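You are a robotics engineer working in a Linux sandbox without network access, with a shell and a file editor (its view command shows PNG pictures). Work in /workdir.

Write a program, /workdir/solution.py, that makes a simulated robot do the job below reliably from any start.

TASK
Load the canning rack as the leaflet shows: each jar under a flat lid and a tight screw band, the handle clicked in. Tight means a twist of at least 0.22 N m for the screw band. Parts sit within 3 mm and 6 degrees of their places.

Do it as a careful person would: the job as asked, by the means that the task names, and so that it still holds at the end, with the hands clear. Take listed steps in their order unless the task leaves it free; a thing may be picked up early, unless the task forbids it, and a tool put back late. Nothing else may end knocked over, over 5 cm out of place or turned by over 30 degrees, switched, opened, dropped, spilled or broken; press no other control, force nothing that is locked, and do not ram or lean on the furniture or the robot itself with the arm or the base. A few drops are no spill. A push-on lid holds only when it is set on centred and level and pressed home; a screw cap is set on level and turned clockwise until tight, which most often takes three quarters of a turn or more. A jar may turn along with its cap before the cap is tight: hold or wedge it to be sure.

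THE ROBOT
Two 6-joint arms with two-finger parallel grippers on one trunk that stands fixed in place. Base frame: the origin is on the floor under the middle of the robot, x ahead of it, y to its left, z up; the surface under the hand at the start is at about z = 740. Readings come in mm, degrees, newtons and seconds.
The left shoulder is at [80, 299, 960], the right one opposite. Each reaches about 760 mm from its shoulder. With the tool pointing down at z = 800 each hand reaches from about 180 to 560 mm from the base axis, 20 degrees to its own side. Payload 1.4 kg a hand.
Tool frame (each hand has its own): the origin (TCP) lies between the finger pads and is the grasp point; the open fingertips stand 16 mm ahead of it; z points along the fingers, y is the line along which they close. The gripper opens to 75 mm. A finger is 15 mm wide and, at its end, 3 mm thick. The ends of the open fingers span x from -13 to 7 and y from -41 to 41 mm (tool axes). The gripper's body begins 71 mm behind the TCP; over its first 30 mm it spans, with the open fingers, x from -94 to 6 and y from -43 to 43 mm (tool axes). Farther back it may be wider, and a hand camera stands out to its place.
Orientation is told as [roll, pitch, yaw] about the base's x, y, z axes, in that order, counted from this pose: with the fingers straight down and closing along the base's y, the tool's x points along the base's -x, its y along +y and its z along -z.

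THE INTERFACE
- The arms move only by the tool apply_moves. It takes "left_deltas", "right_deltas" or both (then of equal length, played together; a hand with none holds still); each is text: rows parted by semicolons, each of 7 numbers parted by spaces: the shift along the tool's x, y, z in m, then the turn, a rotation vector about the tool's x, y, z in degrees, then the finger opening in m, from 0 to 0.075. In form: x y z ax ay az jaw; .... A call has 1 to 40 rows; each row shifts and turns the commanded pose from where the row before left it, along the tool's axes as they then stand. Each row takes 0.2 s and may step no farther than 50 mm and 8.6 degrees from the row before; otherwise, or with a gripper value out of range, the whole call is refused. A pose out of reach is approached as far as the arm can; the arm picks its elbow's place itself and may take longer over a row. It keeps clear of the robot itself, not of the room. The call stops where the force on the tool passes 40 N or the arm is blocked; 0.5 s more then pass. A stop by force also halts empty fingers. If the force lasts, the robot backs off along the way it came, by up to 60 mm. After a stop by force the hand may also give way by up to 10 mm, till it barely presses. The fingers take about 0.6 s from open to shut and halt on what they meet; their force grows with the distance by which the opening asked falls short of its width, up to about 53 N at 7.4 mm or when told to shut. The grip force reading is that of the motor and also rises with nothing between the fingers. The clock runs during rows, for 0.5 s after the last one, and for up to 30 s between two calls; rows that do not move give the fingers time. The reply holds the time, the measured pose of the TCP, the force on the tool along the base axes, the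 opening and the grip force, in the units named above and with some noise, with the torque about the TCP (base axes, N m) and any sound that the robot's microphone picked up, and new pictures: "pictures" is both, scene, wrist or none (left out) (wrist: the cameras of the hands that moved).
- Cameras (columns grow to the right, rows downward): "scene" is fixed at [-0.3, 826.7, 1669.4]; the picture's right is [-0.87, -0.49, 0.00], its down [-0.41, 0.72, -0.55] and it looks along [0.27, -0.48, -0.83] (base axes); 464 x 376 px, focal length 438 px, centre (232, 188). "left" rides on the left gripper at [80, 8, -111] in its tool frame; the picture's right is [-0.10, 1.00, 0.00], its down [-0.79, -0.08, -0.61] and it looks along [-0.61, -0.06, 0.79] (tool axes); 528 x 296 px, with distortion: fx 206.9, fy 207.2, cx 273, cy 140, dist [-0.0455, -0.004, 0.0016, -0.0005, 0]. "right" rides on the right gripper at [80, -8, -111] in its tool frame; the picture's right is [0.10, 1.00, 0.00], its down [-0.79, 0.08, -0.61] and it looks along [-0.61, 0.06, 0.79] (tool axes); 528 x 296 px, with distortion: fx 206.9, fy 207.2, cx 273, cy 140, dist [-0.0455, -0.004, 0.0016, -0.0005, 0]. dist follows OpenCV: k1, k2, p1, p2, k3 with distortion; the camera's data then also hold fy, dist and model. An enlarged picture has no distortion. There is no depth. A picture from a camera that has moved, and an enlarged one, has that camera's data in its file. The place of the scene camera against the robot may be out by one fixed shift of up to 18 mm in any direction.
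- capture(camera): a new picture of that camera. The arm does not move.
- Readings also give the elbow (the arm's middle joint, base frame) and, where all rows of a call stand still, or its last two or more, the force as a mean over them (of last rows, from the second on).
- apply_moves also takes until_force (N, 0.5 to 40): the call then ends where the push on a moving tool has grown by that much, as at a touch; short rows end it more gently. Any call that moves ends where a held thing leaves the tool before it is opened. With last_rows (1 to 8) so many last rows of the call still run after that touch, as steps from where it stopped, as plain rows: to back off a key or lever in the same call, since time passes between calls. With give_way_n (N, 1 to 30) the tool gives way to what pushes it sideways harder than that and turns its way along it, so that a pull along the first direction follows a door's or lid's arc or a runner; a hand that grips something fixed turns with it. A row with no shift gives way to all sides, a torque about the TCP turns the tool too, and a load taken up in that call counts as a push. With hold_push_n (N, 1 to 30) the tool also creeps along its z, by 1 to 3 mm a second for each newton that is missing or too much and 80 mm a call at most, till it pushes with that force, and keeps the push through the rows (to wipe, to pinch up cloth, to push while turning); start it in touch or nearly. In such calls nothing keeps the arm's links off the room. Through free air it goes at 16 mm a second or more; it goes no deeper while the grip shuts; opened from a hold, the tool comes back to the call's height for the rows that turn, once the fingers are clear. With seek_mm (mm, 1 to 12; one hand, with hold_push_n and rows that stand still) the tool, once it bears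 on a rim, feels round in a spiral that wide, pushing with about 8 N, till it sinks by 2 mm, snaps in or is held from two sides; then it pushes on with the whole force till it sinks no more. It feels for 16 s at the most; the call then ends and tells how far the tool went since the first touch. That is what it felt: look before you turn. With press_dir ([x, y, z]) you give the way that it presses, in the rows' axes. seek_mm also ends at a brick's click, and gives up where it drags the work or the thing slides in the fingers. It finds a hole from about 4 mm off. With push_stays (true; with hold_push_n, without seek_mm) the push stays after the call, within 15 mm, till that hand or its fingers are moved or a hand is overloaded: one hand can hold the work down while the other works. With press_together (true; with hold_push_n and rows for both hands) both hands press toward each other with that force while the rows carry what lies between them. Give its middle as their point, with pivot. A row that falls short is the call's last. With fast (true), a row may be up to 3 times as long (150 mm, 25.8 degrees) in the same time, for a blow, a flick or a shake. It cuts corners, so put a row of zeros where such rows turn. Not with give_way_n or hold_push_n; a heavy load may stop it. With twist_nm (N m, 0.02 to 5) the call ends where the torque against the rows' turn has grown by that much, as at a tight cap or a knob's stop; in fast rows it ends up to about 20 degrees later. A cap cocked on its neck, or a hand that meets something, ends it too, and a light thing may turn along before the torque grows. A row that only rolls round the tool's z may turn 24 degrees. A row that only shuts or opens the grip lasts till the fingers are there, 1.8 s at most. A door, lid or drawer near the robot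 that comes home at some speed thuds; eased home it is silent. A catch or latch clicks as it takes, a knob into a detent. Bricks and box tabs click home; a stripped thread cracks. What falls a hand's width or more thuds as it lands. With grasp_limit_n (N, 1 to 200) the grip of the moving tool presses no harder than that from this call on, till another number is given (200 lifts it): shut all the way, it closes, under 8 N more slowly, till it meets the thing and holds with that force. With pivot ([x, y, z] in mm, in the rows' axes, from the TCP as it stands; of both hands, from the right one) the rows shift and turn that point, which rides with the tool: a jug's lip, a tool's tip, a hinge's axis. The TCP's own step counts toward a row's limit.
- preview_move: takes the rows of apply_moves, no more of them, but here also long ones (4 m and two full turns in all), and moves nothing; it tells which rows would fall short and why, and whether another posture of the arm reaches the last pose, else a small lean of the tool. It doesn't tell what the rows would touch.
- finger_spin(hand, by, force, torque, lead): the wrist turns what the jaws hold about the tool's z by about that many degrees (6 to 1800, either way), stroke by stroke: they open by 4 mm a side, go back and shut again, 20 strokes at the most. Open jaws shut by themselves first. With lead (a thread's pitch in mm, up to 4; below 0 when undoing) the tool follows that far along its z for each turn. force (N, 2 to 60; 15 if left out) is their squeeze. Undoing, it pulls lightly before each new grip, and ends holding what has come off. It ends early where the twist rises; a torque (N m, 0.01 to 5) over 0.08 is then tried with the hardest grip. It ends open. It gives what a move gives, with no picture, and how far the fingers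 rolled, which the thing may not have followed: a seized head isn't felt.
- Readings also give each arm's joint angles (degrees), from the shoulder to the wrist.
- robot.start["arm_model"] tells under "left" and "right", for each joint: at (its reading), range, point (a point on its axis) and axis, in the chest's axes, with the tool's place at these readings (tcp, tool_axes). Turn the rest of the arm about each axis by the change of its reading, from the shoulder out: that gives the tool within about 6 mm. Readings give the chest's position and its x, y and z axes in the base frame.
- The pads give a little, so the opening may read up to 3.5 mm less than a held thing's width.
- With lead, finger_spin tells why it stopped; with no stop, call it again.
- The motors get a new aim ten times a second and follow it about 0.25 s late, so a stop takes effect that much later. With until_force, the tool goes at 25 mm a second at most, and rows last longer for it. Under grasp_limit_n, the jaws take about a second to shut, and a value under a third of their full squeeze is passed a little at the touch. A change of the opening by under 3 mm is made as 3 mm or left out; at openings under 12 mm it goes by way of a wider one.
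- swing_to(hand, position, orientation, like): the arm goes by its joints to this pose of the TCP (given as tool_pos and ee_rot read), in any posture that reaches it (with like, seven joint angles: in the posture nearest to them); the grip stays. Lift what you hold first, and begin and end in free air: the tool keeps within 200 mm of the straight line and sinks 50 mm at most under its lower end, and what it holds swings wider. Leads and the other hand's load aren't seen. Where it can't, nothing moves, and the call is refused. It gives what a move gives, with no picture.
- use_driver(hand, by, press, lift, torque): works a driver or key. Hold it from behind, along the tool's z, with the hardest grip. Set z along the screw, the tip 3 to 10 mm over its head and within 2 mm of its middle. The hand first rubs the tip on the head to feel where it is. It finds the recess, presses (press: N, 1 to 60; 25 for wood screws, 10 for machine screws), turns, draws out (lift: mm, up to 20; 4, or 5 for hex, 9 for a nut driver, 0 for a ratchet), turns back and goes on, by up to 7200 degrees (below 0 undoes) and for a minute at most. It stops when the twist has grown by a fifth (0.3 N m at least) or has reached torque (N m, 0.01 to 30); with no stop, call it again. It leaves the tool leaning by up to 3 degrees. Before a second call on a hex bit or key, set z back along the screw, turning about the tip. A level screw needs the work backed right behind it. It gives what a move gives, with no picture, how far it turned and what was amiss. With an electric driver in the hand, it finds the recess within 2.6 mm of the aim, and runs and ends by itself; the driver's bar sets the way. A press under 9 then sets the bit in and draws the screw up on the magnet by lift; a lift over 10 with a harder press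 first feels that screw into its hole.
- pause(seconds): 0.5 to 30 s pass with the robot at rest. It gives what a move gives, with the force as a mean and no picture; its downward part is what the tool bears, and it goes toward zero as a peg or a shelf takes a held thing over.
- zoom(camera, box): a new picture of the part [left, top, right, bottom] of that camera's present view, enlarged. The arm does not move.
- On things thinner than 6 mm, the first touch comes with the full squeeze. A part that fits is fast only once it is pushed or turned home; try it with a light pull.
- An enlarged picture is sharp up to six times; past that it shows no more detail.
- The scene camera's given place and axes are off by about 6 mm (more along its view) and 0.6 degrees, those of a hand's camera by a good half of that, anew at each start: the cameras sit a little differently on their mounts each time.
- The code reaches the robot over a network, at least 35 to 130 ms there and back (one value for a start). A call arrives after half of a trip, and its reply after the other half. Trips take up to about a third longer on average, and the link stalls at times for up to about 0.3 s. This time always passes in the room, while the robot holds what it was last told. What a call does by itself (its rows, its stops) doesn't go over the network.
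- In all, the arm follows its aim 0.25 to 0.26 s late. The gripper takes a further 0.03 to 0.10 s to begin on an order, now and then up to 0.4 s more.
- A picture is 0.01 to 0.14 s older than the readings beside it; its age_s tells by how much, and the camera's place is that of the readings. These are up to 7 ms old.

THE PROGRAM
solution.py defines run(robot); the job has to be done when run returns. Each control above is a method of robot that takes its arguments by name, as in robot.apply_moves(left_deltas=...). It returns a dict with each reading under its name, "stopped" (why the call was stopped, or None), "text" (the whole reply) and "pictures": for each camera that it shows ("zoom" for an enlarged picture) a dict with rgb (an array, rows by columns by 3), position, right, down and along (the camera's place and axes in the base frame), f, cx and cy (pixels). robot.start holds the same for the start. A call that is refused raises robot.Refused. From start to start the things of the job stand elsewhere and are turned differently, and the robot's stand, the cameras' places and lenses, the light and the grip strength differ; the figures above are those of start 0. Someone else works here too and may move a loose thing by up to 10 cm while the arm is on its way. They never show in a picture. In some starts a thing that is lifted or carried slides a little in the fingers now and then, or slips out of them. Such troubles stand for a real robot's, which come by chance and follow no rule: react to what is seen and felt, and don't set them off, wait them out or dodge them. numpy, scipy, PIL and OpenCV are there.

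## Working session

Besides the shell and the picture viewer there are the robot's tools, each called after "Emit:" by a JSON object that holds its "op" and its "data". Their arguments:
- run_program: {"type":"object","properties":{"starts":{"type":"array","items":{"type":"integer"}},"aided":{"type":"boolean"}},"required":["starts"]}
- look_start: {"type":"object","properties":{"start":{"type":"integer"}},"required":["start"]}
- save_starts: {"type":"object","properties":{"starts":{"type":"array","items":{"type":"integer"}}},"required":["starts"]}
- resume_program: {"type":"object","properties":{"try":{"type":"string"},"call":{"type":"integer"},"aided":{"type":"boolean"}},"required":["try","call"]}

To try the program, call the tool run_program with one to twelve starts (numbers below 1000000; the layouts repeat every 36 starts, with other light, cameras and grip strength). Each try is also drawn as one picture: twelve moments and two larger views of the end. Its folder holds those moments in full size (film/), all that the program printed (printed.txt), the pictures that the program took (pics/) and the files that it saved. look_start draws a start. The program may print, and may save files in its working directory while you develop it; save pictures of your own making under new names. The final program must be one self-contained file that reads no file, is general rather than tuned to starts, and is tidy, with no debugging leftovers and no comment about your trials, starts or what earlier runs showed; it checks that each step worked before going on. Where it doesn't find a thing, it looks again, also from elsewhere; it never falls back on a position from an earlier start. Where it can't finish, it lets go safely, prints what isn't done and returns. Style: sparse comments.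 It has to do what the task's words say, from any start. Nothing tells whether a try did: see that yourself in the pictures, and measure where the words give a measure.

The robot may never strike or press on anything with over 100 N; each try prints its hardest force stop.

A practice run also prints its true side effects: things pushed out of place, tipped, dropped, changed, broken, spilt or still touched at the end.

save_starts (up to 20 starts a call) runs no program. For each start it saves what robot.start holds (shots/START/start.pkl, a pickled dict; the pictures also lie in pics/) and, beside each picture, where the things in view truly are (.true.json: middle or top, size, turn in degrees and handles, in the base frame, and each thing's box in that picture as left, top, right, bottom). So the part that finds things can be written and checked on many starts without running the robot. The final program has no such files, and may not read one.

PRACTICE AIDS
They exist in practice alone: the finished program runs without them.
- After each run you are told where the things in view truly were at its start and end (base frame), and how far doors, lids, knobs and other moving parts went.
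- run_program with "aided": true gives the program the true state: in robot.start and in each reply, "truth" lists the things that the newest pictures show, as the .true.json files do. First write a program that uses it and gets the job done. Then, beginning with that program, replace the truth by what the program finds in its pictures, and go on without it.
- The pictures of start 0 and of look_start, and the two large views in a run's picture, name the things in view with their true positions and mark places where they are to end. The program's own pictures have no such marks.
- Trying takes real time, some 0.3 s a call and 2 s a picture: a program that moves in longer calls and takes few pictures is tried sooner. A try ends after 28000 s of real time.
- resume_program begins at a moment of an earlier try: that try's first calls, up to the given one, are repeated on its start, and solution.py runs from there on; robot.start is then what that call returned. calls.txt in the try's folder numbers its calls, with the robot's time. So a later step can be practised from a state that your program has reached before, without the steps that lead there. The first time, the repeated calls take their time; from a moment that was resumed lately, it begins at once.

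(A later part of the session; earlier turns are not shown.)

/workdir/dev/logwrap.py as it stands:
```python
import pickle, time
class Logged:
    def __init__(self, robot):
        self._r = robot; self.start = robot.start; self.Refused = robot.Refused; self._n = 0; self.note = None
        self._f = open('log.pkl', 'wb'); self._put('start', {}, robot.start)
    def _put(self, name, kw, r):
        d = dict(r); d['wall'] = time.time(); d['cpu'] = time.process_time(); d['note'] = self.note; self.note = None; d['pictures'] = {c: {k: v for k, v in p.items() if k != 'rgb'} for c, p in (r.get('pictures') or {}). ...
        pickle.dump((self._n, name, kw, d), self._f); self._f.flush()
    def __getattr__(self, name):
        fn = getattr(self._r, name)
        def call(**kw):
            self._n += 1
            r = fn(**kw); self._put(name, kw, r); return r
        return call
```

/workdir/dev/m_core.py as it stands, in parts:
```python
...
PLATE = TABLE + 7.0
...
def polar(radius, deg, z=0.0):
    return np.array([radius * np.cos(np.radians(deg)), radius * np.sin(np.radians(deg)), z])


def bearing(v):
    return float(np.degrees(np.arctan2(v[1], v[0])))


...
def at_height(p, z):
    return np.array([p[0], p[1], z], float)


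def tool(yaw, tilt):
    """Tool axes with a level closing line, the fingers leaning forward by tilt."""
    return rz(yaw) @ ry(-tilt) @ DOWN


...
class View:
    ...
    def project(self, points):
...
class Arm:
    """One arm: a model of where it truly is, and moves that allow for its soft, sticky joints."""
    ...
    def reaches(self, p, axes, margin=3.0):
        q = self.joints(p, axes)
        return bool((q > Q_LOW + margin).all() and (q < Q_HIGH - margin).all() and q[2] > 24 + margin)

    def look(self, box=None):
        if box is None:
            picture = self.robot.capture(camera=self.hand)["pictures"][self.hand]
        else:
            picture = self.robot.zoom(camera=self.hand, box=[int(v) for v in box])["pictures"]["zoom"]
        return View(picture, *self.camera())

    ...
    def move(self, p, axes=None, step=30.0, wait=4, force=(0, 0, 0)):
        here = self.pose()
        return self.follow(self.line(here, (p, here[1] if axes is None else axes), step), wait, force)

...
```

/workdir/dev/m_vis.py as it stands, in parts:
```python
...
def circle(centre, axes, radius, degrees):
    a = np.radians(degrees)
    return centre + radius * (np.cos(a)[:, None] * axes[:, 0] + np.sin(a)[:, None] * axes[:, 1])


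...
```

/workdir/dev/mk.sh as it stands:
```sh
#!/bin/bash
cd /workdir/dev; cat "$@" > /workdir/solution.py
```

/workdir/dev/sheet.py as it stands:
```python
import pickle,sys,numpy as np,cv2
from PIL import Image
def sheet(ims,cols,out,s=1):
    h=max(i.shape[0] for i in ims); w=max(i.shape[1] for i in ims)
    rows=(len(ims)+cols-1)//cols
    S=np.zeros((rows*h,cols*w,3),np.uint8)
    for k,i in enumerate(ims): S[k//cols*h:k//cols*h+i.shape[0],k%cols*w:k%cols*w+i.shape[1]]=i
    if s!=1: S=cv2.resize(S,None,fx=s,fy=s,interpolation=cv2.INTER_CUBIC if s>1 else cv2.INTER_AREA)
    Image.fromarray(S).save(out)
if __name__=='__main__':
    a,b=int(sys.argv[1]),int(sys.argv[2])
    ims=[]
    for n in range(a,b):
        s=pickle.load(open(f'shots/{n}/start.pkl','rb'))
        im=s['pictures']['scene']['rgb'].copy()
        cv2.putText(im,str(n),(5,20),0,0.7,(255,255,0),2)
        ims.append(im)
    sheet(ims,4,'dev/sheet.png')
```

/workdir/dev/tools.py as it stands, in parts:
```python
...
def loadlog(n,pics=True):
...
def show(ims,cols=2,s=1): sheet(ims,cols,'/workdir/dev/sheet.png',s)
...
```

```bash
cat /workdir/runs/015*/printed.txt | cut -c1-220 | head -42
```

```text
grip 6 [ 0.3 -0.2 -1.4] [-0. -0.  0.] [-0.01, -0.02, -0.03] 53.7 jar [399 376 784 -50   0] band [400 376 821   0] rel -178.0 [404 290 -88] []
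first 8 [-1.5  1.  -3.8] [ 2. -0.  6.] [0.13, 0.01, 0.07] 53.7 jar [399 377 784 -56   1] band [399 377 819   1] rel 8.0 [404 290 -88] []
--- 0 0 0 14
grip 20 [ 0.1 -0.5 -2.1] [ 0. -0.  1.] [0.07, 0.03, 0.01] 54.0 jar [399 377 784 -56   0] band [399 377 818   0] rel 9.0 [404 290 -88] []
wedge 22 [-0.4 -1.5 -4.2] [-2. -0. 12.] [-0.08, -0.22, -0.01] 54.0 jar [399 377 784 -56   0] band [399 377 818   0] rel 9.0 [404 290 -88] []
30 24 [-1.5 -1.7 -3.9] [ 1.  1. 11.] [-0.14, 0.14, 0.09] 54.0 jar [399 377 784 -56   0] band [399 377 818   0] rel -5.0 [404 290 -88] []
15 26 [-2.1 -3.  -4. ] [ 1. -0. 11.] [0.13, 0.16, 0.12] 54.0 jar [399 375 784 -70   0] band [399 375 818   0] rel -7.0 [404 290 -88] []
0 28 [-2.  -3.4 -3.9] [ 1. -1. 10.] [0.17, 0.06, 0.13] 54.0 jar [398 375 784 -84   0] band [398 375 818   0] rel -8.0 [404 290 -88] []
-15 30 [-1.5 -2.5 -3.9] [ 0. -1. 11.] [0.23, 0.08, 0.11] 54.0 jar [399 376 784 -99   0] band [399 376 818   0] rel -8.0 [404 290 -88] []
open 34 [ 3.4 -1.7 -2.3] [ 1.  0. -1.] [-0.01, 0.06, -0.01] 66.0 jar [ 400  376  784 -100    0] band [400 376 818   0] rel -8.0 [404 290 -88] []
--- 0 0 0 28
grip 45 [ 0.  -0.8 -1.9] [-0. -0.  1.] [-0.03, 0.0, -0.03] 53.1 jar [ 400  376  784 -100    0] band [400 376 818   0] rel -8.0 [404 290 -88] []
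wedge 47 [-3.  -1.1 -5.7] [ 1.  0. 22.] [-0.07, 0.06, 0.0] 53.1 jar [ 400  376  784 -100    0] band [400 376 818   0] rel -8.0 [404 290 -88] []
30 49 [-2.4 -1.  -5.2] [-1. -0. 23.] [-0.05, -0.07, 0.17] 53.1 jar [ 399  375  784 -114    0] band [399 375 818   0] rel -8.0 [404 290 -88] []
15 51 [-3.3 -2.  -4.9] [-0. -0. 22.] [0.06, 0.14, 0.15] 53.1 jar [ 398  375  784 -129    0] band [398 375 818   0] rel -8.0 [404 290 -88] []
0 53 [-2.8 -2.7 -4.9] [ 1. -0. 22.] [0.04, 0.14, 0.17] 53.1 jar [ 399  375  784 -143    0] band [399 375 818   0] rel -9.0 [404 290 -88] []
-15 55 [-2.5 -2.6 -4.8] [ 1. -1. 21.] [0.11, 0.1, 0.16] 53.1 jar [ 399  375  784 -158    0] band [399 375 818   0] rel -9.0 [404 290 -88] []
open 59 [ 3.2 -1.1 -1.9] [ 1.  0. -0.] [0.01, 0.04, 0.04] 66.0 jar [ 399  375  784 -160    0] band [399 375 818   0] rel -8.0 [404 290 -88] []
--- 0 10 0 28
grip 67 [ 0.2  0.3 -1.1] [ 0. -0.  0.] [0.0, 0.09, 0.03] 53.7 jar [ 399  375  784 -160    0] band [399 375 818   0] rel -8.0 [404 290 -88] []
wedge 69 [ 5.   0.  -3.9] [-9. -1. 26.] [0.04, 0.1, -0.01] 53.7 jar [ 402  376  784 -159    0] band [403 376 818   0] rel -9.0 [404 290 -88] []
30 71 [ 5.8  0.4 -3.9] [-6. -0. 25.] [0.15, 0.39, 0.22] 53.7 jar [ 403  376  784 -173    0] band [403 376 818   0] rel -9.0 [404 290 -88] []
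15 73 [ 5.3  0.  -3.7] [-7. -1. 22.] [0.09, 0.26, 0.21] 53.7 jar [402 376 784 172   0] band [402 376 818   0] rel -9.0 [404 290 -88] []
0 75 [ 5.9 -0.4 -3.7] [-8. -1. 22.] [0.13, 0.17, 0.19] 53.7 jar [402 376 784 158   0] band [403 376 818   0] rel -10.0 [404 290 -88] []
-15 77 [ 6.4 -0.5 -3.9] [-8. -1. 24.] [0.14, 0.19, 0.24] 53.7 jar [403 376 784 143   0] band [403 376 818   0] rel -9.0 [404 290 -88] []
open 81 [ 2.7 -0.1 -0.9] [ 0. -0. -1.] [0.02, -0.03, -0.01] 65.7 jar [402 377 784 142   0] band [402 377 818   0] rel -10.0 [404 290 -88] []
--- -88 3 18 8
grip 88 [ 0.  -0.3  0.4] [-1. -1.  1.] [0.0, 0.04, 0.0] 52.8 jar [402 377 784 142   0] band [402 377 818   0] rel -10.0 [404 290 -88] []
wedge 90 [  1.  -15.4   2.2] [-0.  6. 10.] [-0.78, -0.13, -0.27] 52.8 jar [401 371 788 142  14] band [403 363 821  14] rel -9.0 [404 290 -88] []
15 92 [  2.5 -16.1   2.7] [0. 4. 6.] [-0.3, 0.06, 0.53] 53.1 jar [401 370 789 135  15] band [404 362 822  15] rel -12.0 [403 289 -88] []
0 94 [  7.1 -23.7   2.9] [-1.  2.  5.] [-0.09, -0.03, 0.16] 53.1 jar [405 362 789 117  15] band [409 354 822  15] rel -12.0 [399 281 -93] []
-15 96 [  6.8 -25.2   2.7] [ 1.  2. 10.] [-0.56, -0.11, 0.68] 53.1 jar [404 362 789 106  16] band [408 353 822  16] rel -13.0 [399 281 -94] []
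open 100 [-0.2 -3.9 -2. ] [-1. -1.  1.] [-0.04, -0.02, 0.0] 66.0 jar [403 367 784  99   0] band [403 367 818   0] rel -13.0 [399 281 -94] []
--- -88 3 22 8
grip 107 [ 0.1  0.1 -3. ] [ 0. -0.  2.] [0.08, 0.05, 0.01] 53.4 jar [403 368 784  99   0] band [403 368 818   0] rel -13.0 [399 281 -94] []
wedge 109 [  5.1 -23.5  -1.5] [-1.  5.  8.] [-0.67, -0.1, -0.28] 53.1 jar [405 351 789  97  15] band [408 343 821  15] rel -13.0 [399 270 -93] []
15 111 [  8.6 -25.1  -1.7] [-1.  3.  7.] [-0.43, -0.15, 0.55] 53.1 jar [406 349 789  87  17] band [412 341 822  17] rel -14.0 [399 269 -94] []
0 113 [ 15.3 -31.2  -1.7] [-1.  3.  8.] [-0.7, -0.08, 0.65] 53.1 jar [414 344 789  73  17] band [419 335 822  17] rel -14.0 [ 396  264 -101] []
open 117 [ 6.6 -8.5 -2.2] [ 1. -2. -0.] [0.02, -0.03, 0.03] 66.3 jar [411 352 785  65   1] band [411 352 819   1] rel -14.0 [ 396  266 -101] []
--- -88 3 26 8
grip 128 [-0.6 -1.1  1.5] [-0. -1.  0.] [0.02, -0.01, -0.04] 53.1 jar [413 351 784  71   0] band [413 352 818   0] rel -14.0 [ 396  266 -101] []
wedge 130 [  6.7 -32.2   3.1] [-2.  6.  8.] [-0.91, -0.1, -0.38] 53.4 jar [415 330 789  68  17] band [419 321 822  17] rel -13.0 [ 398  251 -101] []
```

```bash
cd /workdir/dev
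python - <<'EOF'
import json,glob,numpy as np,cv2
from tools import *
L=loadlog(15,False); print(set(k for e in L for k in e[3]))
im=np.full((700,1300,3),255,np.uint8)
def P(x,y): return (int(950-y),int(800-x))
col={'canning rack':(0,0,255),'filled jelly jar':(255,0,0),'flat jar lid':(200,160,0),'screw band':(0,150,0)}
for s in range(20):
    T={}
    for f in glob.glob(f'/workdir/shots/{s}/pics/*.true.json'):
        d=json.load(open(f)); d=d if isinstance(d,list) else d.get('things',d)
        for t in d: T[(t['name'],tuple(t['centre']))]=t
    b=[k[1] for k in T if k[0]=='screw band']; r=[k[1] for k in T if k[0]=='canning rack']
    print(s,r[0][:2],[(int(p[0]),int(p[1]),int(p[2]),int(np.hypot(p[0]-60,p[1]-300)),int(np.hypot(p[0]-60,p[1]+300))) for p in b],set(k[0] for k in T)-set(col))
    for (n,c) in T: cv2.circle(im,P(*c[:2]),5,col.get(n,(0,0,0)),-1)
for y in (300,-300):
    for r in (480,605,668): cv2.circle(im,P(60,y),r,(150,150,150),1)
for x in range(100,800,100): cv2.putText(im,str(x),(5,800-x),0,.5,(0,0,0))
for y in range(-300,900,100): cv2.putText(im,str(y),(950-y-15,690),0,.5,(0,0,0))
show([im],1,1)
EOF
```

```text
{'2.24 times; it has an f, cx and cy of its own', 'left_gripper_force', 'right_force', 'chest axes', 'truth', 'text', 'wall', 'right_torque', 'chest position', 'right_mean force', 'right_ee_rot', 'left_joint angles', 'left_elbow', 'left_torque', 'right_gripper_force', 'note', 'left_ee_rot', 'arm_model', 'pictures', 'left_force', 'right_joint angles', 'clock', "left joints allow a turn about the tool's z of", 'left_tool_pos', 'left_mean force', 'taken', 'stopped', 'left_grip_width', '1.79 times; it has an f, cx and cy of its own', 'right_grip_width', 'right_tool_pos', 'right_elbow', 'cpu'}
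0 (404.0, 290.0) [(436, 80, 757, 435, 534), (357, 28, 757, 402, 442), (393, -95, 757, 516, 391)] set()
1 (455.0, 254.0) [(609, 38, 757, 608, 644), (500, 51, 757, 505, 562), (488, -166, 757, 632, 448)] set()
2 (579.0, 256.0) [(412, 36, 757, 440, 486), (516, -29, 757, 562, 530), (407, -143, 757, 562, 380)] set()
3 (413.0, 254.0) [(350, 27, 757, 398, 437), (386, -60, 757, 485, 404), (403, -137, 757, 555, 379)] set()
4 (415.0, 196.0) [(490, -2, 757, 525, 523), (456, -94, 757, 558, 446), (471, -205, 757, 651, 421)] set()
5 (461.0, 199.0) [(428, 12, 757, 467, 482), (261, -153, 757, 495, 249), (404, -92, 757, 521, 401)] set()
6 (476.0, 185.0) [(550, -11, 757, 580, 568), (443, -114, 757, 563, 425), (486, -200, 757, 656, 437)] set()
7 (531.0, 248.0) [(546, 13, 757, 564, 578), (551, -107, 757, 637, 527), (458, -98, 757, 562, 446)] set()
8 (479.0, 287.0) [(531, -101, 757, 618, 511), (516, -16, 757, 554, 537), (387, -23, 757, 459, 428)] set()
9 (435.0, 257.0) [(480, 25, 757, 502, 531), (474, -65, 757, 551, 476), (342, -145, 757, 526, 321)] set()
10 (452.0, 184.0) [(410, -12, 757, 468, 453), (436, -110, 757, 556, 421), (436, -200, 757, 625, 389)] set()
11 (397.0, 315.0) [(439, 87, 757, 434, 541), (398, -10, 757, 458, 445), (434, -93, 757, 542, 427)] set()
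12 (470.0, 189.0) [(509, -7, 757, 543, 536), (612, -3, 757, 629, 626), (517, -169, 757, 654, 475)] set()
13 (343.0, 194.0) [(276, -154, 757, 502, 260), (411, -132, 757, 556, 389), (401, -18, 757, 466, 442)] set()
14 (382.0, 178.0) [(436, -20, 757, 493, 468), (436, -110, 757, 556, 421), (400, -187, 757, 593, 358)] set()
15 (458.0, 197.0) [(459, -6, 757, 502, 495), (403, -110, 757, 534, 392), (406, -220, 757, 624, 355)] set()
16 (515.0, 195.0) [(540, -86, 757, 615, 525), (448, -154, 757, 597, 414), (456, 22, 757, 483, 510)] set()
17 (385.0, 292.0) [(403, 99, 757, 397, 526), (375, -95, 757, 505, 375), (255, -54, 757, 404, 313)] set()
18 (532.0, 245.0) [(502, 65, 757, 500, 573), (529, -37, 757, 577, 537), (416, 34, 757, 444, 488)] set()
19 (415.0, 295.0) [(434, 118, 757, 415, 560), (343, 128, 757, 331, 513), (401, -102, 757, 527, 394)] set()
```

View /workdir/dev/sheet.png

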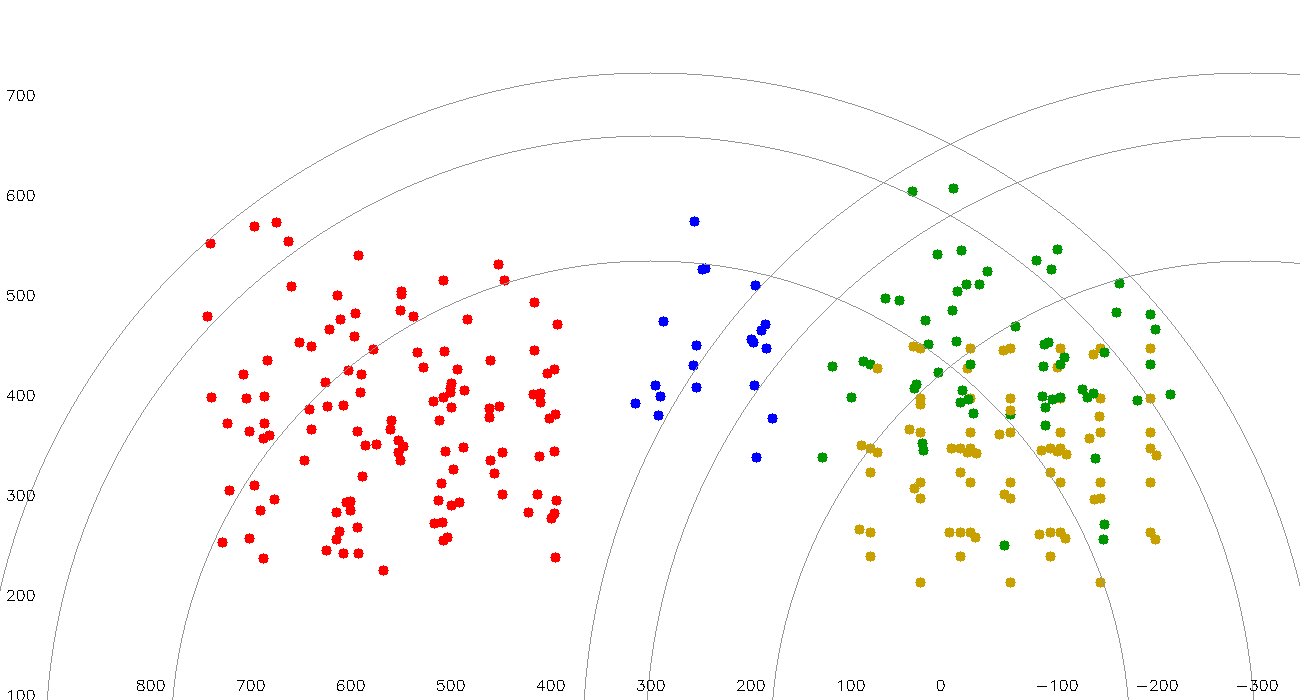

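```bash
cd /workdir/dev; cat > exp11.py <<'EOF'

def aimed_pose(arm, target, yaw, tilt, distance):
    axes = tool(yaw, tilt)
    return target - axes @ (arm.mount + distance * np.array([-0.3, 0, 0.954])), axes

def box_round(view, point, radius):
    px = view.project(point + np.array([polar(radius, a) for a in range(0, 360, 30)]))
    lo, hi = np.clip(px.min(0), 0, [527, 295]), np.clip(px.max(0), 0, [528, 296])
    return None if (hi - lo).min() < 25 else [*lo, *hi]

def run(robot):
    robot=Logged(robot); L,R=Arm(robot,'left'),Arm(robot,'right')
    R.move(R.base+polar(250,-30,60),tool(-30,0),wait=0)
    rack=None
    def views(arm,tag,fingers=False,tiles=False):
        robot.note=tag; v=arm.look()
        if rack is not None:
            b=box_round(v,at_height(rack,PLATE),135)
            if b: robot.note='rack'; arm.look(b)
        if fingers: robot.note='fingers'; arm.look([180,90,370,170])
        if tiles:
            for b in ([60,0,270,130],[250,0,460,130],[170,90,380,230]): robot.note='tile'; arm.look(b)
        return v
    L.move(L.base+polar(300,-8,40),tool(-8,0),wait=6); v=views(L,'first',True)
    r=[t for t in robot.capture(camera='scene')['truth'] if 'rack' in t['name']][0]; rack=np.array([*r['centre'][:2],r['yaw']]); centre=at_height(rack,PLATE)
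    for reach,turn,yaw,tilt in ((290,25,0,0),(270,55,0,0),(420,48,0,15),(430,22,0,15)):
        L.move(L.base+polar(reach,turn,30),tool(turn+yaw,tilt),wait=6); views(L,'jars',tiles=reach>400)
    turn=bearing(centre-L.base)
    for yaw, tilt, distance in ((70, 0, 300), (0, 25, 240), (-70, 0, 300), (0, 0, 230)):
        for extra in range(0, 30, 3):
            p, axes = aimed_pose(L, centre, turn + yaw, tilt + extra, distance)
            p[2] = max(p[2], 880 if abs(yaw) < 30 else 930)
            if L.reaches(p, axes): break
        else: continue
        L.move(p, axes, wait=6); views(L,'cal',fingers=yaw==70)
    for reach,turn,yaw,tilt,z in ((290,-38,0,0,0),(290,-62,0,0,0),(450,-60,0,15,-20),(450,-42,0,15,-20),(470,-28,0,20,-20),(430,-45,80,0,-20)):
        L.move(L.base+polar(reach,turn,z),tool(turn+yaw,tilt),wait=6); views(L,'lids',tiles=reach>440)
    L.move(L.base+polar(260,40,40),tool(40,0),wait=0)
    for reach,turn,yaw,tilt,z in ((330,25,0,0,0),(450,15,0,15,-20),(450,35,0,15,-20),(430,52,0,20,-20),(400,50,70,0,0),(400,50,-30,10,0)):
        R.move(R.base+polar(reach,turn,z),tool(turn+yaw,tilt),wait=6); views(R,'right',fingers=reach==330,tiles=reach>440)
EOF
./mk.sh m_core.py logwrap.py exp11.py
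```

```text
(no output)
```

Emit:
{"op": "run_program", "data": {"starts": [0,1,2,4,6,7,10,12,16,18], "aided": true}}

```text
start 0: the program ran to its end; ended at 94 s after 84 calls; force stops 0; side effects: none; picture: runs/016_start0/film.png
truly, at the start (base frame, mm): canning rack middle [404.0, 290.0, 759.0], turned -88.0 degrees; filled jelly jar middle [262.0, 701.0, 787.0], turned 49.0 degrees; flat jar lid middle [268.0, 80.0, 770.0], turned 180.0 degrees; filled jelly jar middle [273.0, 593.0, 787.0], turned -125.0 degrees; flat jar lid middle [268.0, -10.0, 770.0], turned 180.0 degrees; filled jelly jar middle [295.0, 499.0, 787.0], turned -10.0 degrees; flat jar lid middle [268.0, -100.0, 770.0], turned 180.0 degrees; filled jelly jar middle [403.0, 739.0, 787.0], turned 65.0 degrees; flat jar lid middle [352.0, 80.0, 770.0], turned 180.0 degrees; filled jelly jar middle [418.0, 625.0, 787.0], turned -91.0 degrees; flat jar lid middle [352.0, -10.0, 770.0], turned 180.0 degrees; filled jelly jar middle [380.0, 511.0, 787.0], turned 75.0 degrees; flat jar lid middle [352.0, -100.0, 770.0], turned 180.0 degrees; screw band middle [436.0, 80.0, 757.0], turned -180.0 degrees; screw band middle [357.0, 28.0, 757.0], turned 122.0 degrees; screw band middle [393.0, -95.0, 757.0], turned -131.0 degrees
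truly, at the end (base frame, mm): canning rack middle [404.0, 290.0, 759.0], turned -88.0 degrees; filled jelly jar middle [262.0, 701.0, 787.0], turned 49.0 degrees; flat jar lid middle [268.0, 80.0, 770.0], turned 180.0 degrees; filled jelly jar middle [273.0, 593.0, 787.0], turned -125.0 degrees; flat jar lid middle [268.0, -10.0, 770.0], turned 180.0 degrees; filled jelly jar middle [295.0, 499.0, 787.0], turned -10.0 degrees; flat jar lid middle [268.0, -100.0, 770.0], turned 180.0 degrees; filled jelly jar middle [403.0, 739.0, 787.0], turned 65.0 degrees; flat jar lid middle [352.0, 80.0, 770.0], turned 180.0 degrees; filled jelly jar middle [418.0, 625.0, 787.0], turned -91.0 degrees; flat jar lid middle [352.0, -10.0, 770.0], turned 180.0 degrees; filled jelly jar middle [380.0, 511.0, 787.0], turned 75.0 degrees; flat jar lid middle [352.0, -100.0, 770.0], turned 180.0 degrees; screw band middle [436.0, 80.0, 757.0], turned -180.0 degrees; screw band middle [357.0, 28.0, 757.0], turned 122.0 degrees; screw band middle [393.0, -95.0, 757.0], turned -131.0 degrees

start 1: the program ran to its end; ended at 92 s after 85 calls; force stops 0; side effects: none; picture: runs/016_start1/film.png
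truly, at the start (base frame, mm): canning rack middle [455.0, 254.0, 759.0], turned -99.0 degrees; filled jelly jar middle [301.0, 676.0, 787.0], turned 50.0 degrees; flat jar lid middle [318.0, 30.0, 770.0], turned 180.0 degrees; filled jelly jar middle [340.0, 550.0, 787.0], turned -130.0 degrees; flat jar lid middle [318.0, -60.0, 770.0], turned 180.0 degrees; filled jelly jar middle [340.0, 460.0, 787.0], turned -80.0 degrees; flat jar lid middle [318.0, -150.0, 770.0], turned 180.0 degrees; filled jelly jar middle [484.0, 743.0, 767.0], turned 178.0 degrees; flat jar lid middle [402.0, 30.0, 770.0], turned 180.0 degrees; filled jelly jar middle [430.0, 602.0, 787.0], turned 75.0 degrees; flat jar lid middle [402.0, -60.0, 770.0], turned 180.0 degrees; filled jelly jar middle [440.0, 460.0, 787.0], turned 70.0 degrees; flat jar lid middle [402.0, -150.0, 770.0], turned 180.0 degrees; screw band middle [609.0, 38.0, 757.0], turned 146.0 degrees; screw band middle [500.0, 51.0, 757.0], turned -27.0 degrees; screw band middle [488.0, -166.0, 757.0], turned -33.0 degrees
truly, at the end (base frame, mm): canning rack middle [455.0, 254.0, 759.0], turned -99.0 degrees; filled jelly jar middle [301.0, 676.0, 787.0], turned 50.0 degrees; flat jar lid middle [318.0, 30.0, 770.0], turned 180.0 degrees; filled jelly jar middle [340.0, 550.0, 787.0], turned -130.0 degrees; flat jar lid middle [318.0, -60.0, 770.0], turned 180.0 degrees; filled jelly jar middle [340.0, 460.0, 787.0], turned -80.0 degrees; flat jar lid middle [318.0, -150.0, 770.0], turned 180.0 degrees; filled jelly jar middle [484.0, 743.0, 767.0], turned 178.0 degrees; flat jar lid middle [402.0, 30.0, 770.0], turned 180.0 degrees; filled jelly jar middle [430.0, 602.0, 787.0], turned 75.0 degrees; flat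 jar lid middle [402.0, -60.0, 770.0], turned 180.0 degrees; filled jelly jar middle [440.0, 460.0, 787.0], turned 70.0 degrees; flat jar lid middle [402.0, -150.0, 770.0], turned 180.0 degrees; screw band middle [609.0, 38.0, 757.0], turned 146.0 degrees; screw band middle [500.0, 51.0, 757.0], turned -27.0 degrees; screw band middle [488.0, -166.0, 757.0], turned -33.0 degrees

start 2: the program ran to its end; ended at 81 s after 81 calls; force stops 0; side effects: none; picture: runs/016_start2/film.png
truly, at the start (base frame, mm): canning rack middle [579.0, 256.0, 759.0], turned 96.0 degrees; filled jelly jar middle [380.0, 559.0, 787.0], turned -67.0 degrees; flat jar lid middle [368.0, 30.0, 770.0], turned 180.0 degrees; filled jelly jar middle [509.0, 549.0, 787.0], turned -74.0 degrees; flat jar lid middle [368.0, -60.0, 770.0], turned 180.0 degrees; filled jelly jar middle [383.0, 461.0, 787.0], turned -80.0 degrees; flat jar lid middle [368.0, -150.0, 770.0], turned 180.0 degrees; filled jelly jar middle [559.0, 662.0, 787.0], turned -119.0 degrees; flat jar lid middle [452.0, 30.0, 770.0], turned 180.0 degrees; filled jelly jar middle [454.0, 639.0, 787.0], turned 2.0 degrees; flat jar lid middle [452.0, -60.0, 770.0], turned 180.0 degrees; filled jelly jar middle [520.0, 446.0, 787.0], turned -121.0 degrees; flat jar lid middle [452.0, -150.0, 770.0], turned 180.0 degrees; screw band middle [412.0, 36.0, 757.0], turned 41.0 degrees; screw band middle [516.0, -29.0, 757.0], turned -95.0 degrees; screw band middle [407.0, -143.0, 757.0], turned 140.0 degrees
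truly, at the end (base frame, mm): canning rack middle [579.0, 256.0, 759.0], turned 96.0 degrees; filled jelly jar middle [380.0, 559.0, 787.0], turned -67.0 degrees; flat jar lid middle [368.0, 30.0, 770.0], turned 180.0 degrees; filled jelly jar middle [509.0, 549.0, 787.0], turned -74.0 degrees; flat jar lid middle [368.0, -60.0, 770.0], turned 180.0 degrees; filled jelly jar middle [383.0, 461.0, 787.0], turned -80.0 degrees; flat jar lid middle [368.0, -150.0, 770.0], turned 180.0 degrees; filled jelly jar middle [559.0, 662.0, 787.0], turned -119.0 degrees; flat jar lid middle [452.0, 30.0, 770.0], turned 180.0 degrees; filled jelly jar middle [454.0, 639.0, 787.0], turned 2.0 degrees; flat jar lid middle [452.0, -60.0, 770.0], turned 180.0 degrees; filled jelly jar middle [520.0, 446.0, 787.0], turned -121.0 degrees; flat jar lid middle [452.0, -150.0, 770.0], turned 180.0 degrees; screw band middle [412.0, 36.0, 757.0], turned 41.0 degrees; screw band middle [516.0, -29.0, 757.0], turned -95.0 degrees; screw band middle [407.0, -143.0, 757.0], turned 140.0 degrees

start 4: the program ran to its end; ended at 89 s after 84 calls; force stops 0; side effects: none; picture: runs/016_start4/film.png
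truly, at the start (base frame, mm): canning rack middle [415.0, 196.0, 759.0], turned -81.0 degrees; filled jelly jar middle [315.0, 696.0, 767.0], turned 4.0 degrees; flat jar lid middle [318.0, -20.0, 770.0], turned 180.0 degrees; filled jelly jar middle [349.0, 505.0, 787.0], turned -129.0 degrees; flat jar lid middle [318.0, -110.0, 770.0], turned 180.0 degrees; filled jelly jar middle [349.0, 396.0, 787.0], turned 150.0 degrees; flat jar lid middle [318.0, -200.0, 770.0], turned 180.0 degrees; filled jelly jar middle [481.0, 610.0, 787.0], turned -18.0 degrees; flat jar lid middle [402.0, -20.0, 770.0], turned 180.0 degrees; filled jelly jar middle [449.0, 506.0, 787.0], turned 21.0 degrees; flat jar lid middle [402.0, -110.0, 770.0], turned 180.0 degrees; filled jelly jar middle [450.0, 416.0, 787.0], turned 71.0 degrees; flat jar lid middle [402.0, -200.0, 770.0], turned 180.0 degrees; screw band middle [490.0, -2.0, 757.0], turned -53.0 degrees; screw band middle [456.0, -94.0, 757.0], turned 103.0 degrees; screw band middle [471.0, -205.0, 757.0], turned -7.0 degrees
truly, at the end (base frame, mm): canning rack middle [415.0, 196.0, 759.0], turned -81.0 degrees; filled jelly jar middle [315.0, 696.0, 767.0], turned 4.0 degrees; flat jar lid middle [318.0, -20.0, 770.0], turned 180.0 degrees; filled jelly jar middle [349.0, 505.0, 787.0], turned -129.0 degrees; flat jar lid middle [318.0, -110.0, 770.0], turned 180.0 degrees; filled jelly jar middle [349.0, 396.0, 787.0], turned 150.0 degrees; flat jar lid middle [318.0, -200.0, 770.0], turned 180.0 degrees; filled jelly jar middle [481.0, 610.0, 787.0], turned -18.0 degrees; flat jar lid middle [402.0, -20.0, 770.0], turned 180.0 degrees; filled jelly jar middle [449.0, 506.0, 787.0], turned 21.0 degrees;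 flat jar lid middle [402.0, -110.0, 770.0], turned 180.0 degrees; filled jelly jar middle [450.0, 416.0, 787.0], turned 71.0 degrees; flat jar lid middle [402.0, -200.0, 770.0], turned 180.0 degrees; screw band middle [490.0, -2.0, 757.0], turned -53.0 degrees; screw band middle [456.0, -94.0, 757.0], turned 103.0 degrees; screw band middle [471.0, -205.0, 757.0], turned -7.0 degrees

start 6: the program ran to its end; ended at 94 s after 87 calls; force stops 0; side effects: none; picture: runs/016_start6/film.png
truly, at the start (base frame, mm): canning rack middle [476.0, 185.0, 759.0], turned -98.0 degrees; filled jelly jar middle [298.0, 604.0, 787.0], turned -38.0 degrees; flat jar lid middle [318.0, -20.0, 770.0], turned 180.0 degrees; filled jelly jar middle [331.0, 497.0, 787.0], turned -132.0 degrees; flat jar lid middle [318.0, -110.0, 770.0], turned 180.0 degrees; filled jelly jar middle [300.0, 394.0, 787.0], turned 84.0 degrees; flat jar lid middle [318.0, -200.0, 770.0], turned 180.0 degrees; filled jelly jar middle [471.0, 621.0, 787.0], turned -55.0 degrees; flat jar lid middle [402.0, -20.0, 770.0], turned 180.0 degrees; filled jelly jar middle [431.0, 493.0, 787.0], turned 18.0 degrees; flat jar lid middle [402.0, -110.0, 770.0], turned 180.0 degrees; filled jelly jar middle [427.0, 403.0, 787.0], turned 68.0 degrees; flat jar lid middle [402.0, -200.0, 770.0], turned 180.0 degrees; screw band middle [550.0, -11.0, 757.0], turned 14.0 degrees; screw band middle [443.0, -114.0, 757.0], turned -59.0 degrees; screw band middle [486.0, -200.0, 757.0], turned 180.0 degrees
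truly, at the end (base frame, mm): canning rack middle [476.0, 185.0, 759.0], turned -98.0 degrees; filled jelly jar middle [298.0, 604.0, 787.0], turned -38.0 degrees; flat jar lid middle [318.0, -20.0, 770.0], turned 180.0 degrees; filled jelly jar middle [331.0, 497.0, 787.0], turned -132.0 degrees; flat jar lid middle [318.0, -110.0, 770.0], turned 180.0 degrees; filled jelly jar middle [300.0, 394.0, 787.0], turned 84.0 degrees; flat jar lid middle [318.0, -200.0, 770.0], turned 180.0 degrees; filled jelly jar middle [471.0, 621.0, 787.0], turned -55.0 degrees; flat jar lid middle [402.0, -20.0, 770.0], turned 180.0 degrees; filled jelly jar middle [431.0, 493.0, 787.0], turned 18.0 degrees; flat jar lid middle [402.0, -110.0, 770.0], turned 180.0 degrees; filled jelly jar middle [427.0, 403.0, 787.0], turned 68.0 degrees; flat jar lid middle [402.0, -200.0, 770.0], turned 180.0 degrees; screw band middle [550.0, -11.0, 757.0], turned 14.0 degrees; screw band middle [443.0, -114.0, 757.0], turned -59.0 degrees; screw band middle [486.0, -200.0, 757.0], turned 180.0 degrees

start 7: the program ran to its end; ended at 90 s after 88 calls; force stops 0; side effects: none; picture: runs/016_start7/film.png
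truly, at the start (base frame, mm): canning rack middle [531.0, 248.0, 759.0], turned 7.0 degrees; filled jelly jar middle [340.0, 646.0, 787.0], turned 35.0 degrees; flat jar lid middle [368.0, 30.0, 770.0], turned 180.0 degrees; filled jelly jar middle [354.0, 547.0, 787.0], turned 80.0 degrees; flat jar lid middle [368.0, -60.0, 770.0], turned 180.0 degrees; filled jelly jar middle [578.0, 674.0, 787.0], turned -116.0 degrees; flat jar lid middle [368.0, -150.0, 770.0], turned 180.0 degrees; filled jelly jar middle [440.0, 683.0, 787.0], turned -59.0 degrees; flat jar lid middle [452.0, 30.0, 770.0], turned 180.0 degrees; filled jelly jar middle [394.0, 451.0, 787.0], turned -154.0 degrees; flat jar lid middle [452.0, -60.0, 770.0], turned 180.0 degrees; filled jelly jar middle [484.0, 537.0, 787.0], turned -119.0 degrees; flat jar lid middle [452.0, -150.0, 770.0], turned 180.0 degrees; screw band middle [546.0, 13.0, 757.0], turned 80.0 degrees; screw band middle [551.0, -107.0, 757.0], turned 7.0 degrees; screw band middle [458.0, -98.0, 757.0], turned 31.0 degrees
truly, at the end (base frame, mm): canning rack middle [531.0, 248.0, 759.0], turned 7.0 degrees; filled jelly jar middle [340.0, 646.0, 787.0], turned 35.0 degrees; flat jar lid middle [368.0, 30.0, 770.0], turned 180.0 degrees; filled jelly jar middle [354.0, 547.0, 787.0], turned 80.0 degrees; flat jar lid middle [368.0, -60.0, 770.0], turned 180.0 degrees; filled jelly jar middle [578.0, 674.0, 787.0], turned -116.0 degrees; flat jar lid middle [368.0, -150.0, 770.0], turned 180.0 degrees; filled jelly jar middle [440.0, 683.0, 787.0], turned -59.0 degrees; flat jar lid middle [452.0, 30.0, 770.0], turned 180.0 degrees; filled jelly jar middle [394.0, 451.0, 787.0], turned -154.0 degrees; flat jar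 lid middle [452.0, -60.0, 770.0], turned 180.0 degrees; filled jelly jar middle [484.0, 537.0, 787.0], turned -119.0 degrees; flat jar lid middle [452.0, -150.0, 770.0], turned 180.0 degrees; screw band middle [546.0, 13.0, 757.0], turned 80.0 degrees; screw band middle [551.0, -107.0, 757.0], turned 7.0 degrees; screw band middle [458.0, -98.0, 757.0], turned 31.0 degrees

start 10: the program ran to its end; ended at 90 s after 87 calls; force stops 0; side effects: none; picture: runs/016_start10/film.png
truly, at the start (base frame, mm): canning rack middle [452.0, 184.0, 759.0], turned 7.0 degrees; filled jelly jar middle [247.0, 592.0, 787.0], turned -50.0 degrees; flat jar lid middle [268.0, -20.0, 770.0], turned 180.0 degrees; filled jelly jar middle [464.0, 596.0, 787.0], turned -87.0 degrees; flat jar lid middle [268.0, -110.0, 770.0], turned 180.0 degrees; filled jelly jar middle [282.0, 399.0, 787.0], turned -79.0 degrees; flat jar lid middle [268.0, -200.0, 770.0], turned 180.0 degrees; filled jelly jar middle [377.0, 686.0, 767.0], turned -174.0 degrees; flat jar lid middle [352.0, -20.0, 770.0], turned 180.0 degrees; filled jelly jar middle [412.0, 500.0, 787.0], turned 7.0 degrees; flat jar lid middle [352.0, -110.0, 770.0], turned 180.0 degrees; filled jelly jar middle [382.0, 401.0, 787.0], turned 71.0 degrees; flat jar lid middle [352.0, -200.0, 770.0], turned 180.0 degrees; screw band middle [410.0, -12.0, 757.0], turned 37.0 degrees; screw band middle [436.0, -110.0, 757.0], turned 180.0 degrees; screw band middle [436.0, -200.0, 757.0], turned 180.0 degrees
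truly, at the end (base frame, mm): canning rack middle [452.0, 184.0, 759.0], turned 7.0 degrees; filled jelly jar middle [247.0, 592.0, 787.0], turned -50.0 degrees; flat jar lid middle [268.0, -20.0, 770.0], turned 180.0 degrees; filled jelly jar middle [464.0, 596.0, 787.0], turned -87.0 degrees; flat jar lid middle [268.0, -110.0, 770.0], turned 180.0 degrees; filled jelly jar middle [282.0, 399.0, 787.0], turned -79.0 degrees; flat jar lid middle [268.0, -200.0, 770.0], turned 180.0 degrees; filled jelly jar middle [377.0, 686.0, 767.0], turned -174.0 degrees; flat jar lid middle [352.0, -20.0, 770.0], turned 180.0 degrees; filled jelly jar middle [412.0, 500.0, 787.0], turned 7.0 degrees; flat jar lid middle [352.0, -110.0, 770.0], turned 180.0 degrees; filled jelly jar middle [382.0, 401.0, 787.0], turned 71.0 degrees; flat jar lid middle [352.0, -200.0, 770.0], turned 180.0 degrees; screw band middle [410.0, -12.0, 757.0], turned 37.0 degrees; screw band middle [436.0, -110.0, 757.0], turned 180.0 degrees; screw band middle [436.0, -200.0, 757.0], turned 180.0 degrees

start 12: the program ran to its end; ended at 98 s after 87 calls; force stops 0; side effects: none; picture: runs/016_start12/film.png
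truly, at the start (base frame, mm): canning rack middle [470.0, 189.0, 759.0], turned -168.0 degrees; filled jelly jar middle [394.0, 623.0, 787.0], turned -178.0 degrees; flat jar lid middle [368.0, -20.0, 770.0], turned 180.0 degrees; filled jelly jar middle [393.0, 499.0, 787.0], turned -127.0 degrees; flat jar lid middle [368.0, -110.0, 770.0], turned 180.0 degrees; filled jelly jar middle [398.0, 410.0, 787.0], turned -77.0 degrees; flat jar lid middle [368.0, -200.0, 770.0], turned 180.0 degrees; filled jelly jar middle [487.0, 595.0, 787.0], turned -27.0 degrees; flat jar lid middle [452.0, -20.0, 770.0], turned 180.0 degrees; filled jelly jar middle [520.0, 507.0, 787.0], turned 93.0 degrees; flat jar lid middle [452.0, -110.0, 770.0], turned 180.0 degrees; filled jelly jar middle [498.0, 416.0, 787.0], turned 73.0 degrees; flat jar lid middle [452.0, -200.0, 770.0], turned 180.0 degrees; screw band middle [509.0, -7.0, 757.0], turned 106.0 degrees; screw band middle [612.0, -3.0, 757.0], turned 76.0 degrees; screw band middle [517.0, -169.0, 757.0], turned 175.0 degrees
truly, at the end (base frame, mm): canning rack middle [470.0, 189.0, 759.0], turned -168.0 degrees; filled jelly jar middle [394.0, 623.0, 787.0], turned -178.0 degrees; flat jar lid middle [368.0, -20.0, 770.0], turned 180.0 degrees; filled jelly jar middle [393.0, 499.0, 787.0], turned -127.0 degrees; flat jar lid middle [368.0, -110.0, 770.0], turned 180.0 degrees; filled jelly jar middle [398.0, 410.0, 787.0], turned -77.0 degrees; flat jar lid middle [368.0, -200.0, 770.0], turned 180.0 degrees; filled jelly jar middle [487.0, 595.0, 787.0], turned -27.0 degrees; flat jar lid middle [452.0, -20.0, 770.0], turned 180.0 degrees; filled jelly jar middle [520.0, 507.0, 787.0], turned 93.0 degrees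; flat jar lid middle [452.0, -110.0, 770.0], turned 180.0 degrees; filled jelly jar middle [498.0, 416.0, 787.0], turned 73.0 degrees; flat jar lid middle [452.0, -200.0, 770.0], turned 180.0 degrees; screw band middle [509.0, -7.0, 757.0], turned 106.0 degrees; screw band middle [612.0, -3.0, 757.0], turned 76.0 degrees; screw band middle [517.0, -169.0, 757.0], turned 175.0 degrees

start 16: the program ran to its end; ended at 98 s after 87 calls; force stops 0; side effects: none; picture: runs/016_start16/film.png
truly, at the start (base frame, mm): canning rack middle [515.0, 195.0, 759.0], turned -90.0 degrees; filled jelly jar middle [365.0, 681.0, 768.0], turned -6.0 degrees; flat jar lid middle [368.0, -20.0, 770.0], turned 180.0 degrees; filled jelly jar middle [348.0, 552.0, 787.0], turned 73.0 degrees; flat jar lid middle [368.0, -110.0, 770.0], turned 180.0 degrees; filled jelly jar middle [386.0, 395.0, 787.0], turned -167.0 degrees; flat jar lid middle [368.0, -200.0, 770.0], turned 180.0 degrees; filled jelly jar middle [505.0, 613.0, 787.0], turned 159.0 degrees; flat jar lid middle [452.0, -20.0, 770.0], turned 180.0 degrees; filled jelly jar middle [481.0, 483.0, 787.0], turned 17.0 degrees; flat jar lid middle [452.0, -110.0, 770.0], turned 180.0 degrees; filled jelly jar middle [476.0, 393.0, 787.0], turned 67.0 degrees; flat jar lid middle [452.0, -200.0, 770.0], turned 180.0 degrees; screw band middle [540.0, -86.0, 757.0], turned -3.0 degrees; screw band middle [448.0, -154.0, 757.0], turned 60.0 degrees; screw band middle [456.0, 22.0, 757.0], turned 151.0 degrees
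truly, at the end (base frame, mm): canning rack middle [515.0, 195.0, 759.0], turned -90.0 degrees; filled jelly jar middle [365.0, 681.0, 768.0], turned -6.0 degrees; flat jar lid middle [368.0, -20.0, 770.0], turned 180.0 degrees; filled jelly jar middle [348.0, 552.0, 787.0], turned 73.0 degrees; flat jar lid middle [368.0, -110.0, 770.0], turned 180.0 degrees; filled jelly jar middle [386.0, 395.0, 787.0], turned -167.0 degrees; flat jar lid middle [368.0, -200.0, 770.0], turned 180.0 degrees; filled jelly jar middle [505.0, 613.0, 787.0], turned 159.0 degrees; flat jar lid middle [452.0, -20.0, 770.0], turned 180.0 degrees; filled jelly jar middle [481.0, 483.0, 787.0], turned 17.0 degrees; flat jar lid middle [452.0, -110.0, 770.0], turned 180.0 degrees; filled jelly jar middle [476.0, 393.0, 787.0], turned 67.0 degrees; flat jar lid middle [452.0, -200.0, 770.0], turned 180.0 degrees; screw band middle [540.0, -86.0, 757.0], turned -3.0 degrees; screw band middle [448.0, -154.0, 757.0], turned 60.0 degrees; screw band middle [456.0, 22.0, 757.0], turned 151.0 degrees

start 18: the program ran to its end; ended at 93 s after 88 calls; force stops 0; side effects: none; picture: runs/016_start18/film.png
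truly, at the start (base frame, mm): canning rack middle [532.0, 245.0, 759.0], turned 6.0 degrees; filled jelly jar middle [404.0, 686.0, 787.0], turned 166.0 degrees; flat jar lid middle [371.0, 41.0, 770.0], turned 177.0 degrees; filled jelly jar middle [356.0, 574.0, 787.0], turned -168.0 degrees; flat jar lid middle [366.0, -49.0, 770.0], turned 177.0 degrees; filled jelly jar middle [348.0, 448.0, 787.0], turned -138.0 degrees; flat jar lid middle [362.0, -139.0, 770.0], turned 177.0 degrees; filled jelly jar middle [557.0, 740.0, 768.0], turned 177.0 degrees; flat jar lid middle [454.0, 37.0, 770.0], turned 177.0 degrees; filled jelly jar middle [490.0, 550.0, 787.0], turned 20.0 degrees; flat jar lid middle [450.0, -53.0, 770.0], turned 177.0 degrees; filled jelly jar middle [536.0, 452.0, 787.0], turned -14.0 degrees; flat jar lid middle [446.0, -143.0, 770.0], turned 177.0 degrees; screw band middle [502.0, 65.0, 757.0], turned 0.0 degrees; screw band middle [529.0, -37.0, 757.0], turned -72.0 degrees; screw band middle [416.0, 34.0, 757.0], turned -109.0 degrees
truly, at the end (base frame, mm): canning rack middle [532.0, 245.0, 759.0], turned 6.0 degrees; filled jelly jar middle [404.0, 686.0, 787.0], turned 166.0 degrees; flat jar lid middle [371.0, 41.0, 770.0], turned 177.0 degrees; filled jelly jar middle [356.0, 574.0, 787.0], turned -168.0 degrees; flat jar lid middle [366.0, -49.0, 770.0], turned 177.0 degrees; filled jelly jar middle [348.0, 448.0, 787.0], turned -138.0 degrees; flat jar lid middle [362.0, -139.0, 770.0], turned 177.0 degrees; filled jelly jar middle [557.0, 740.0, 768.0], turned 177.0 degrees; flat jar lid middle [454.0, 37.0, 770.0], turned 177.0 degrees; filled jelly jar middle [490.0, 550.0, 787.0], turned 20.0 degrees; flat jar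 lid middle [450.0, -53.0, 770.0], turned 177.0 degrees; filled jelly jar middle [536.0, 452.0, 787.0], turned -14.0 degrees; flat jar lid middle [446.0, -143.0, 770.0], turned 177.0 degrees; screw band middle [502.0, 65.0, 757.0], turned 0.0 degrees; screw band middle [529.0, -37.0, 757.0], turned -72.0 degrees; screw band middle [416.0, 34.0, 757.0], turned -109.0 degrees
```

```bash
ls /workdir/runs
```

```text
002_start1
003_start1
004_start0
005_start13
005_start17
005_start3
006_start0
007_start0
008_start0
009_start0
010_start0
011_start0
012_start0
013_start0
014_start0
015_start0
016_start0
016_start1
016_start10
016_start12
016_start16
016_start18
016_start2
016_start4
016_start6
016_start7
```

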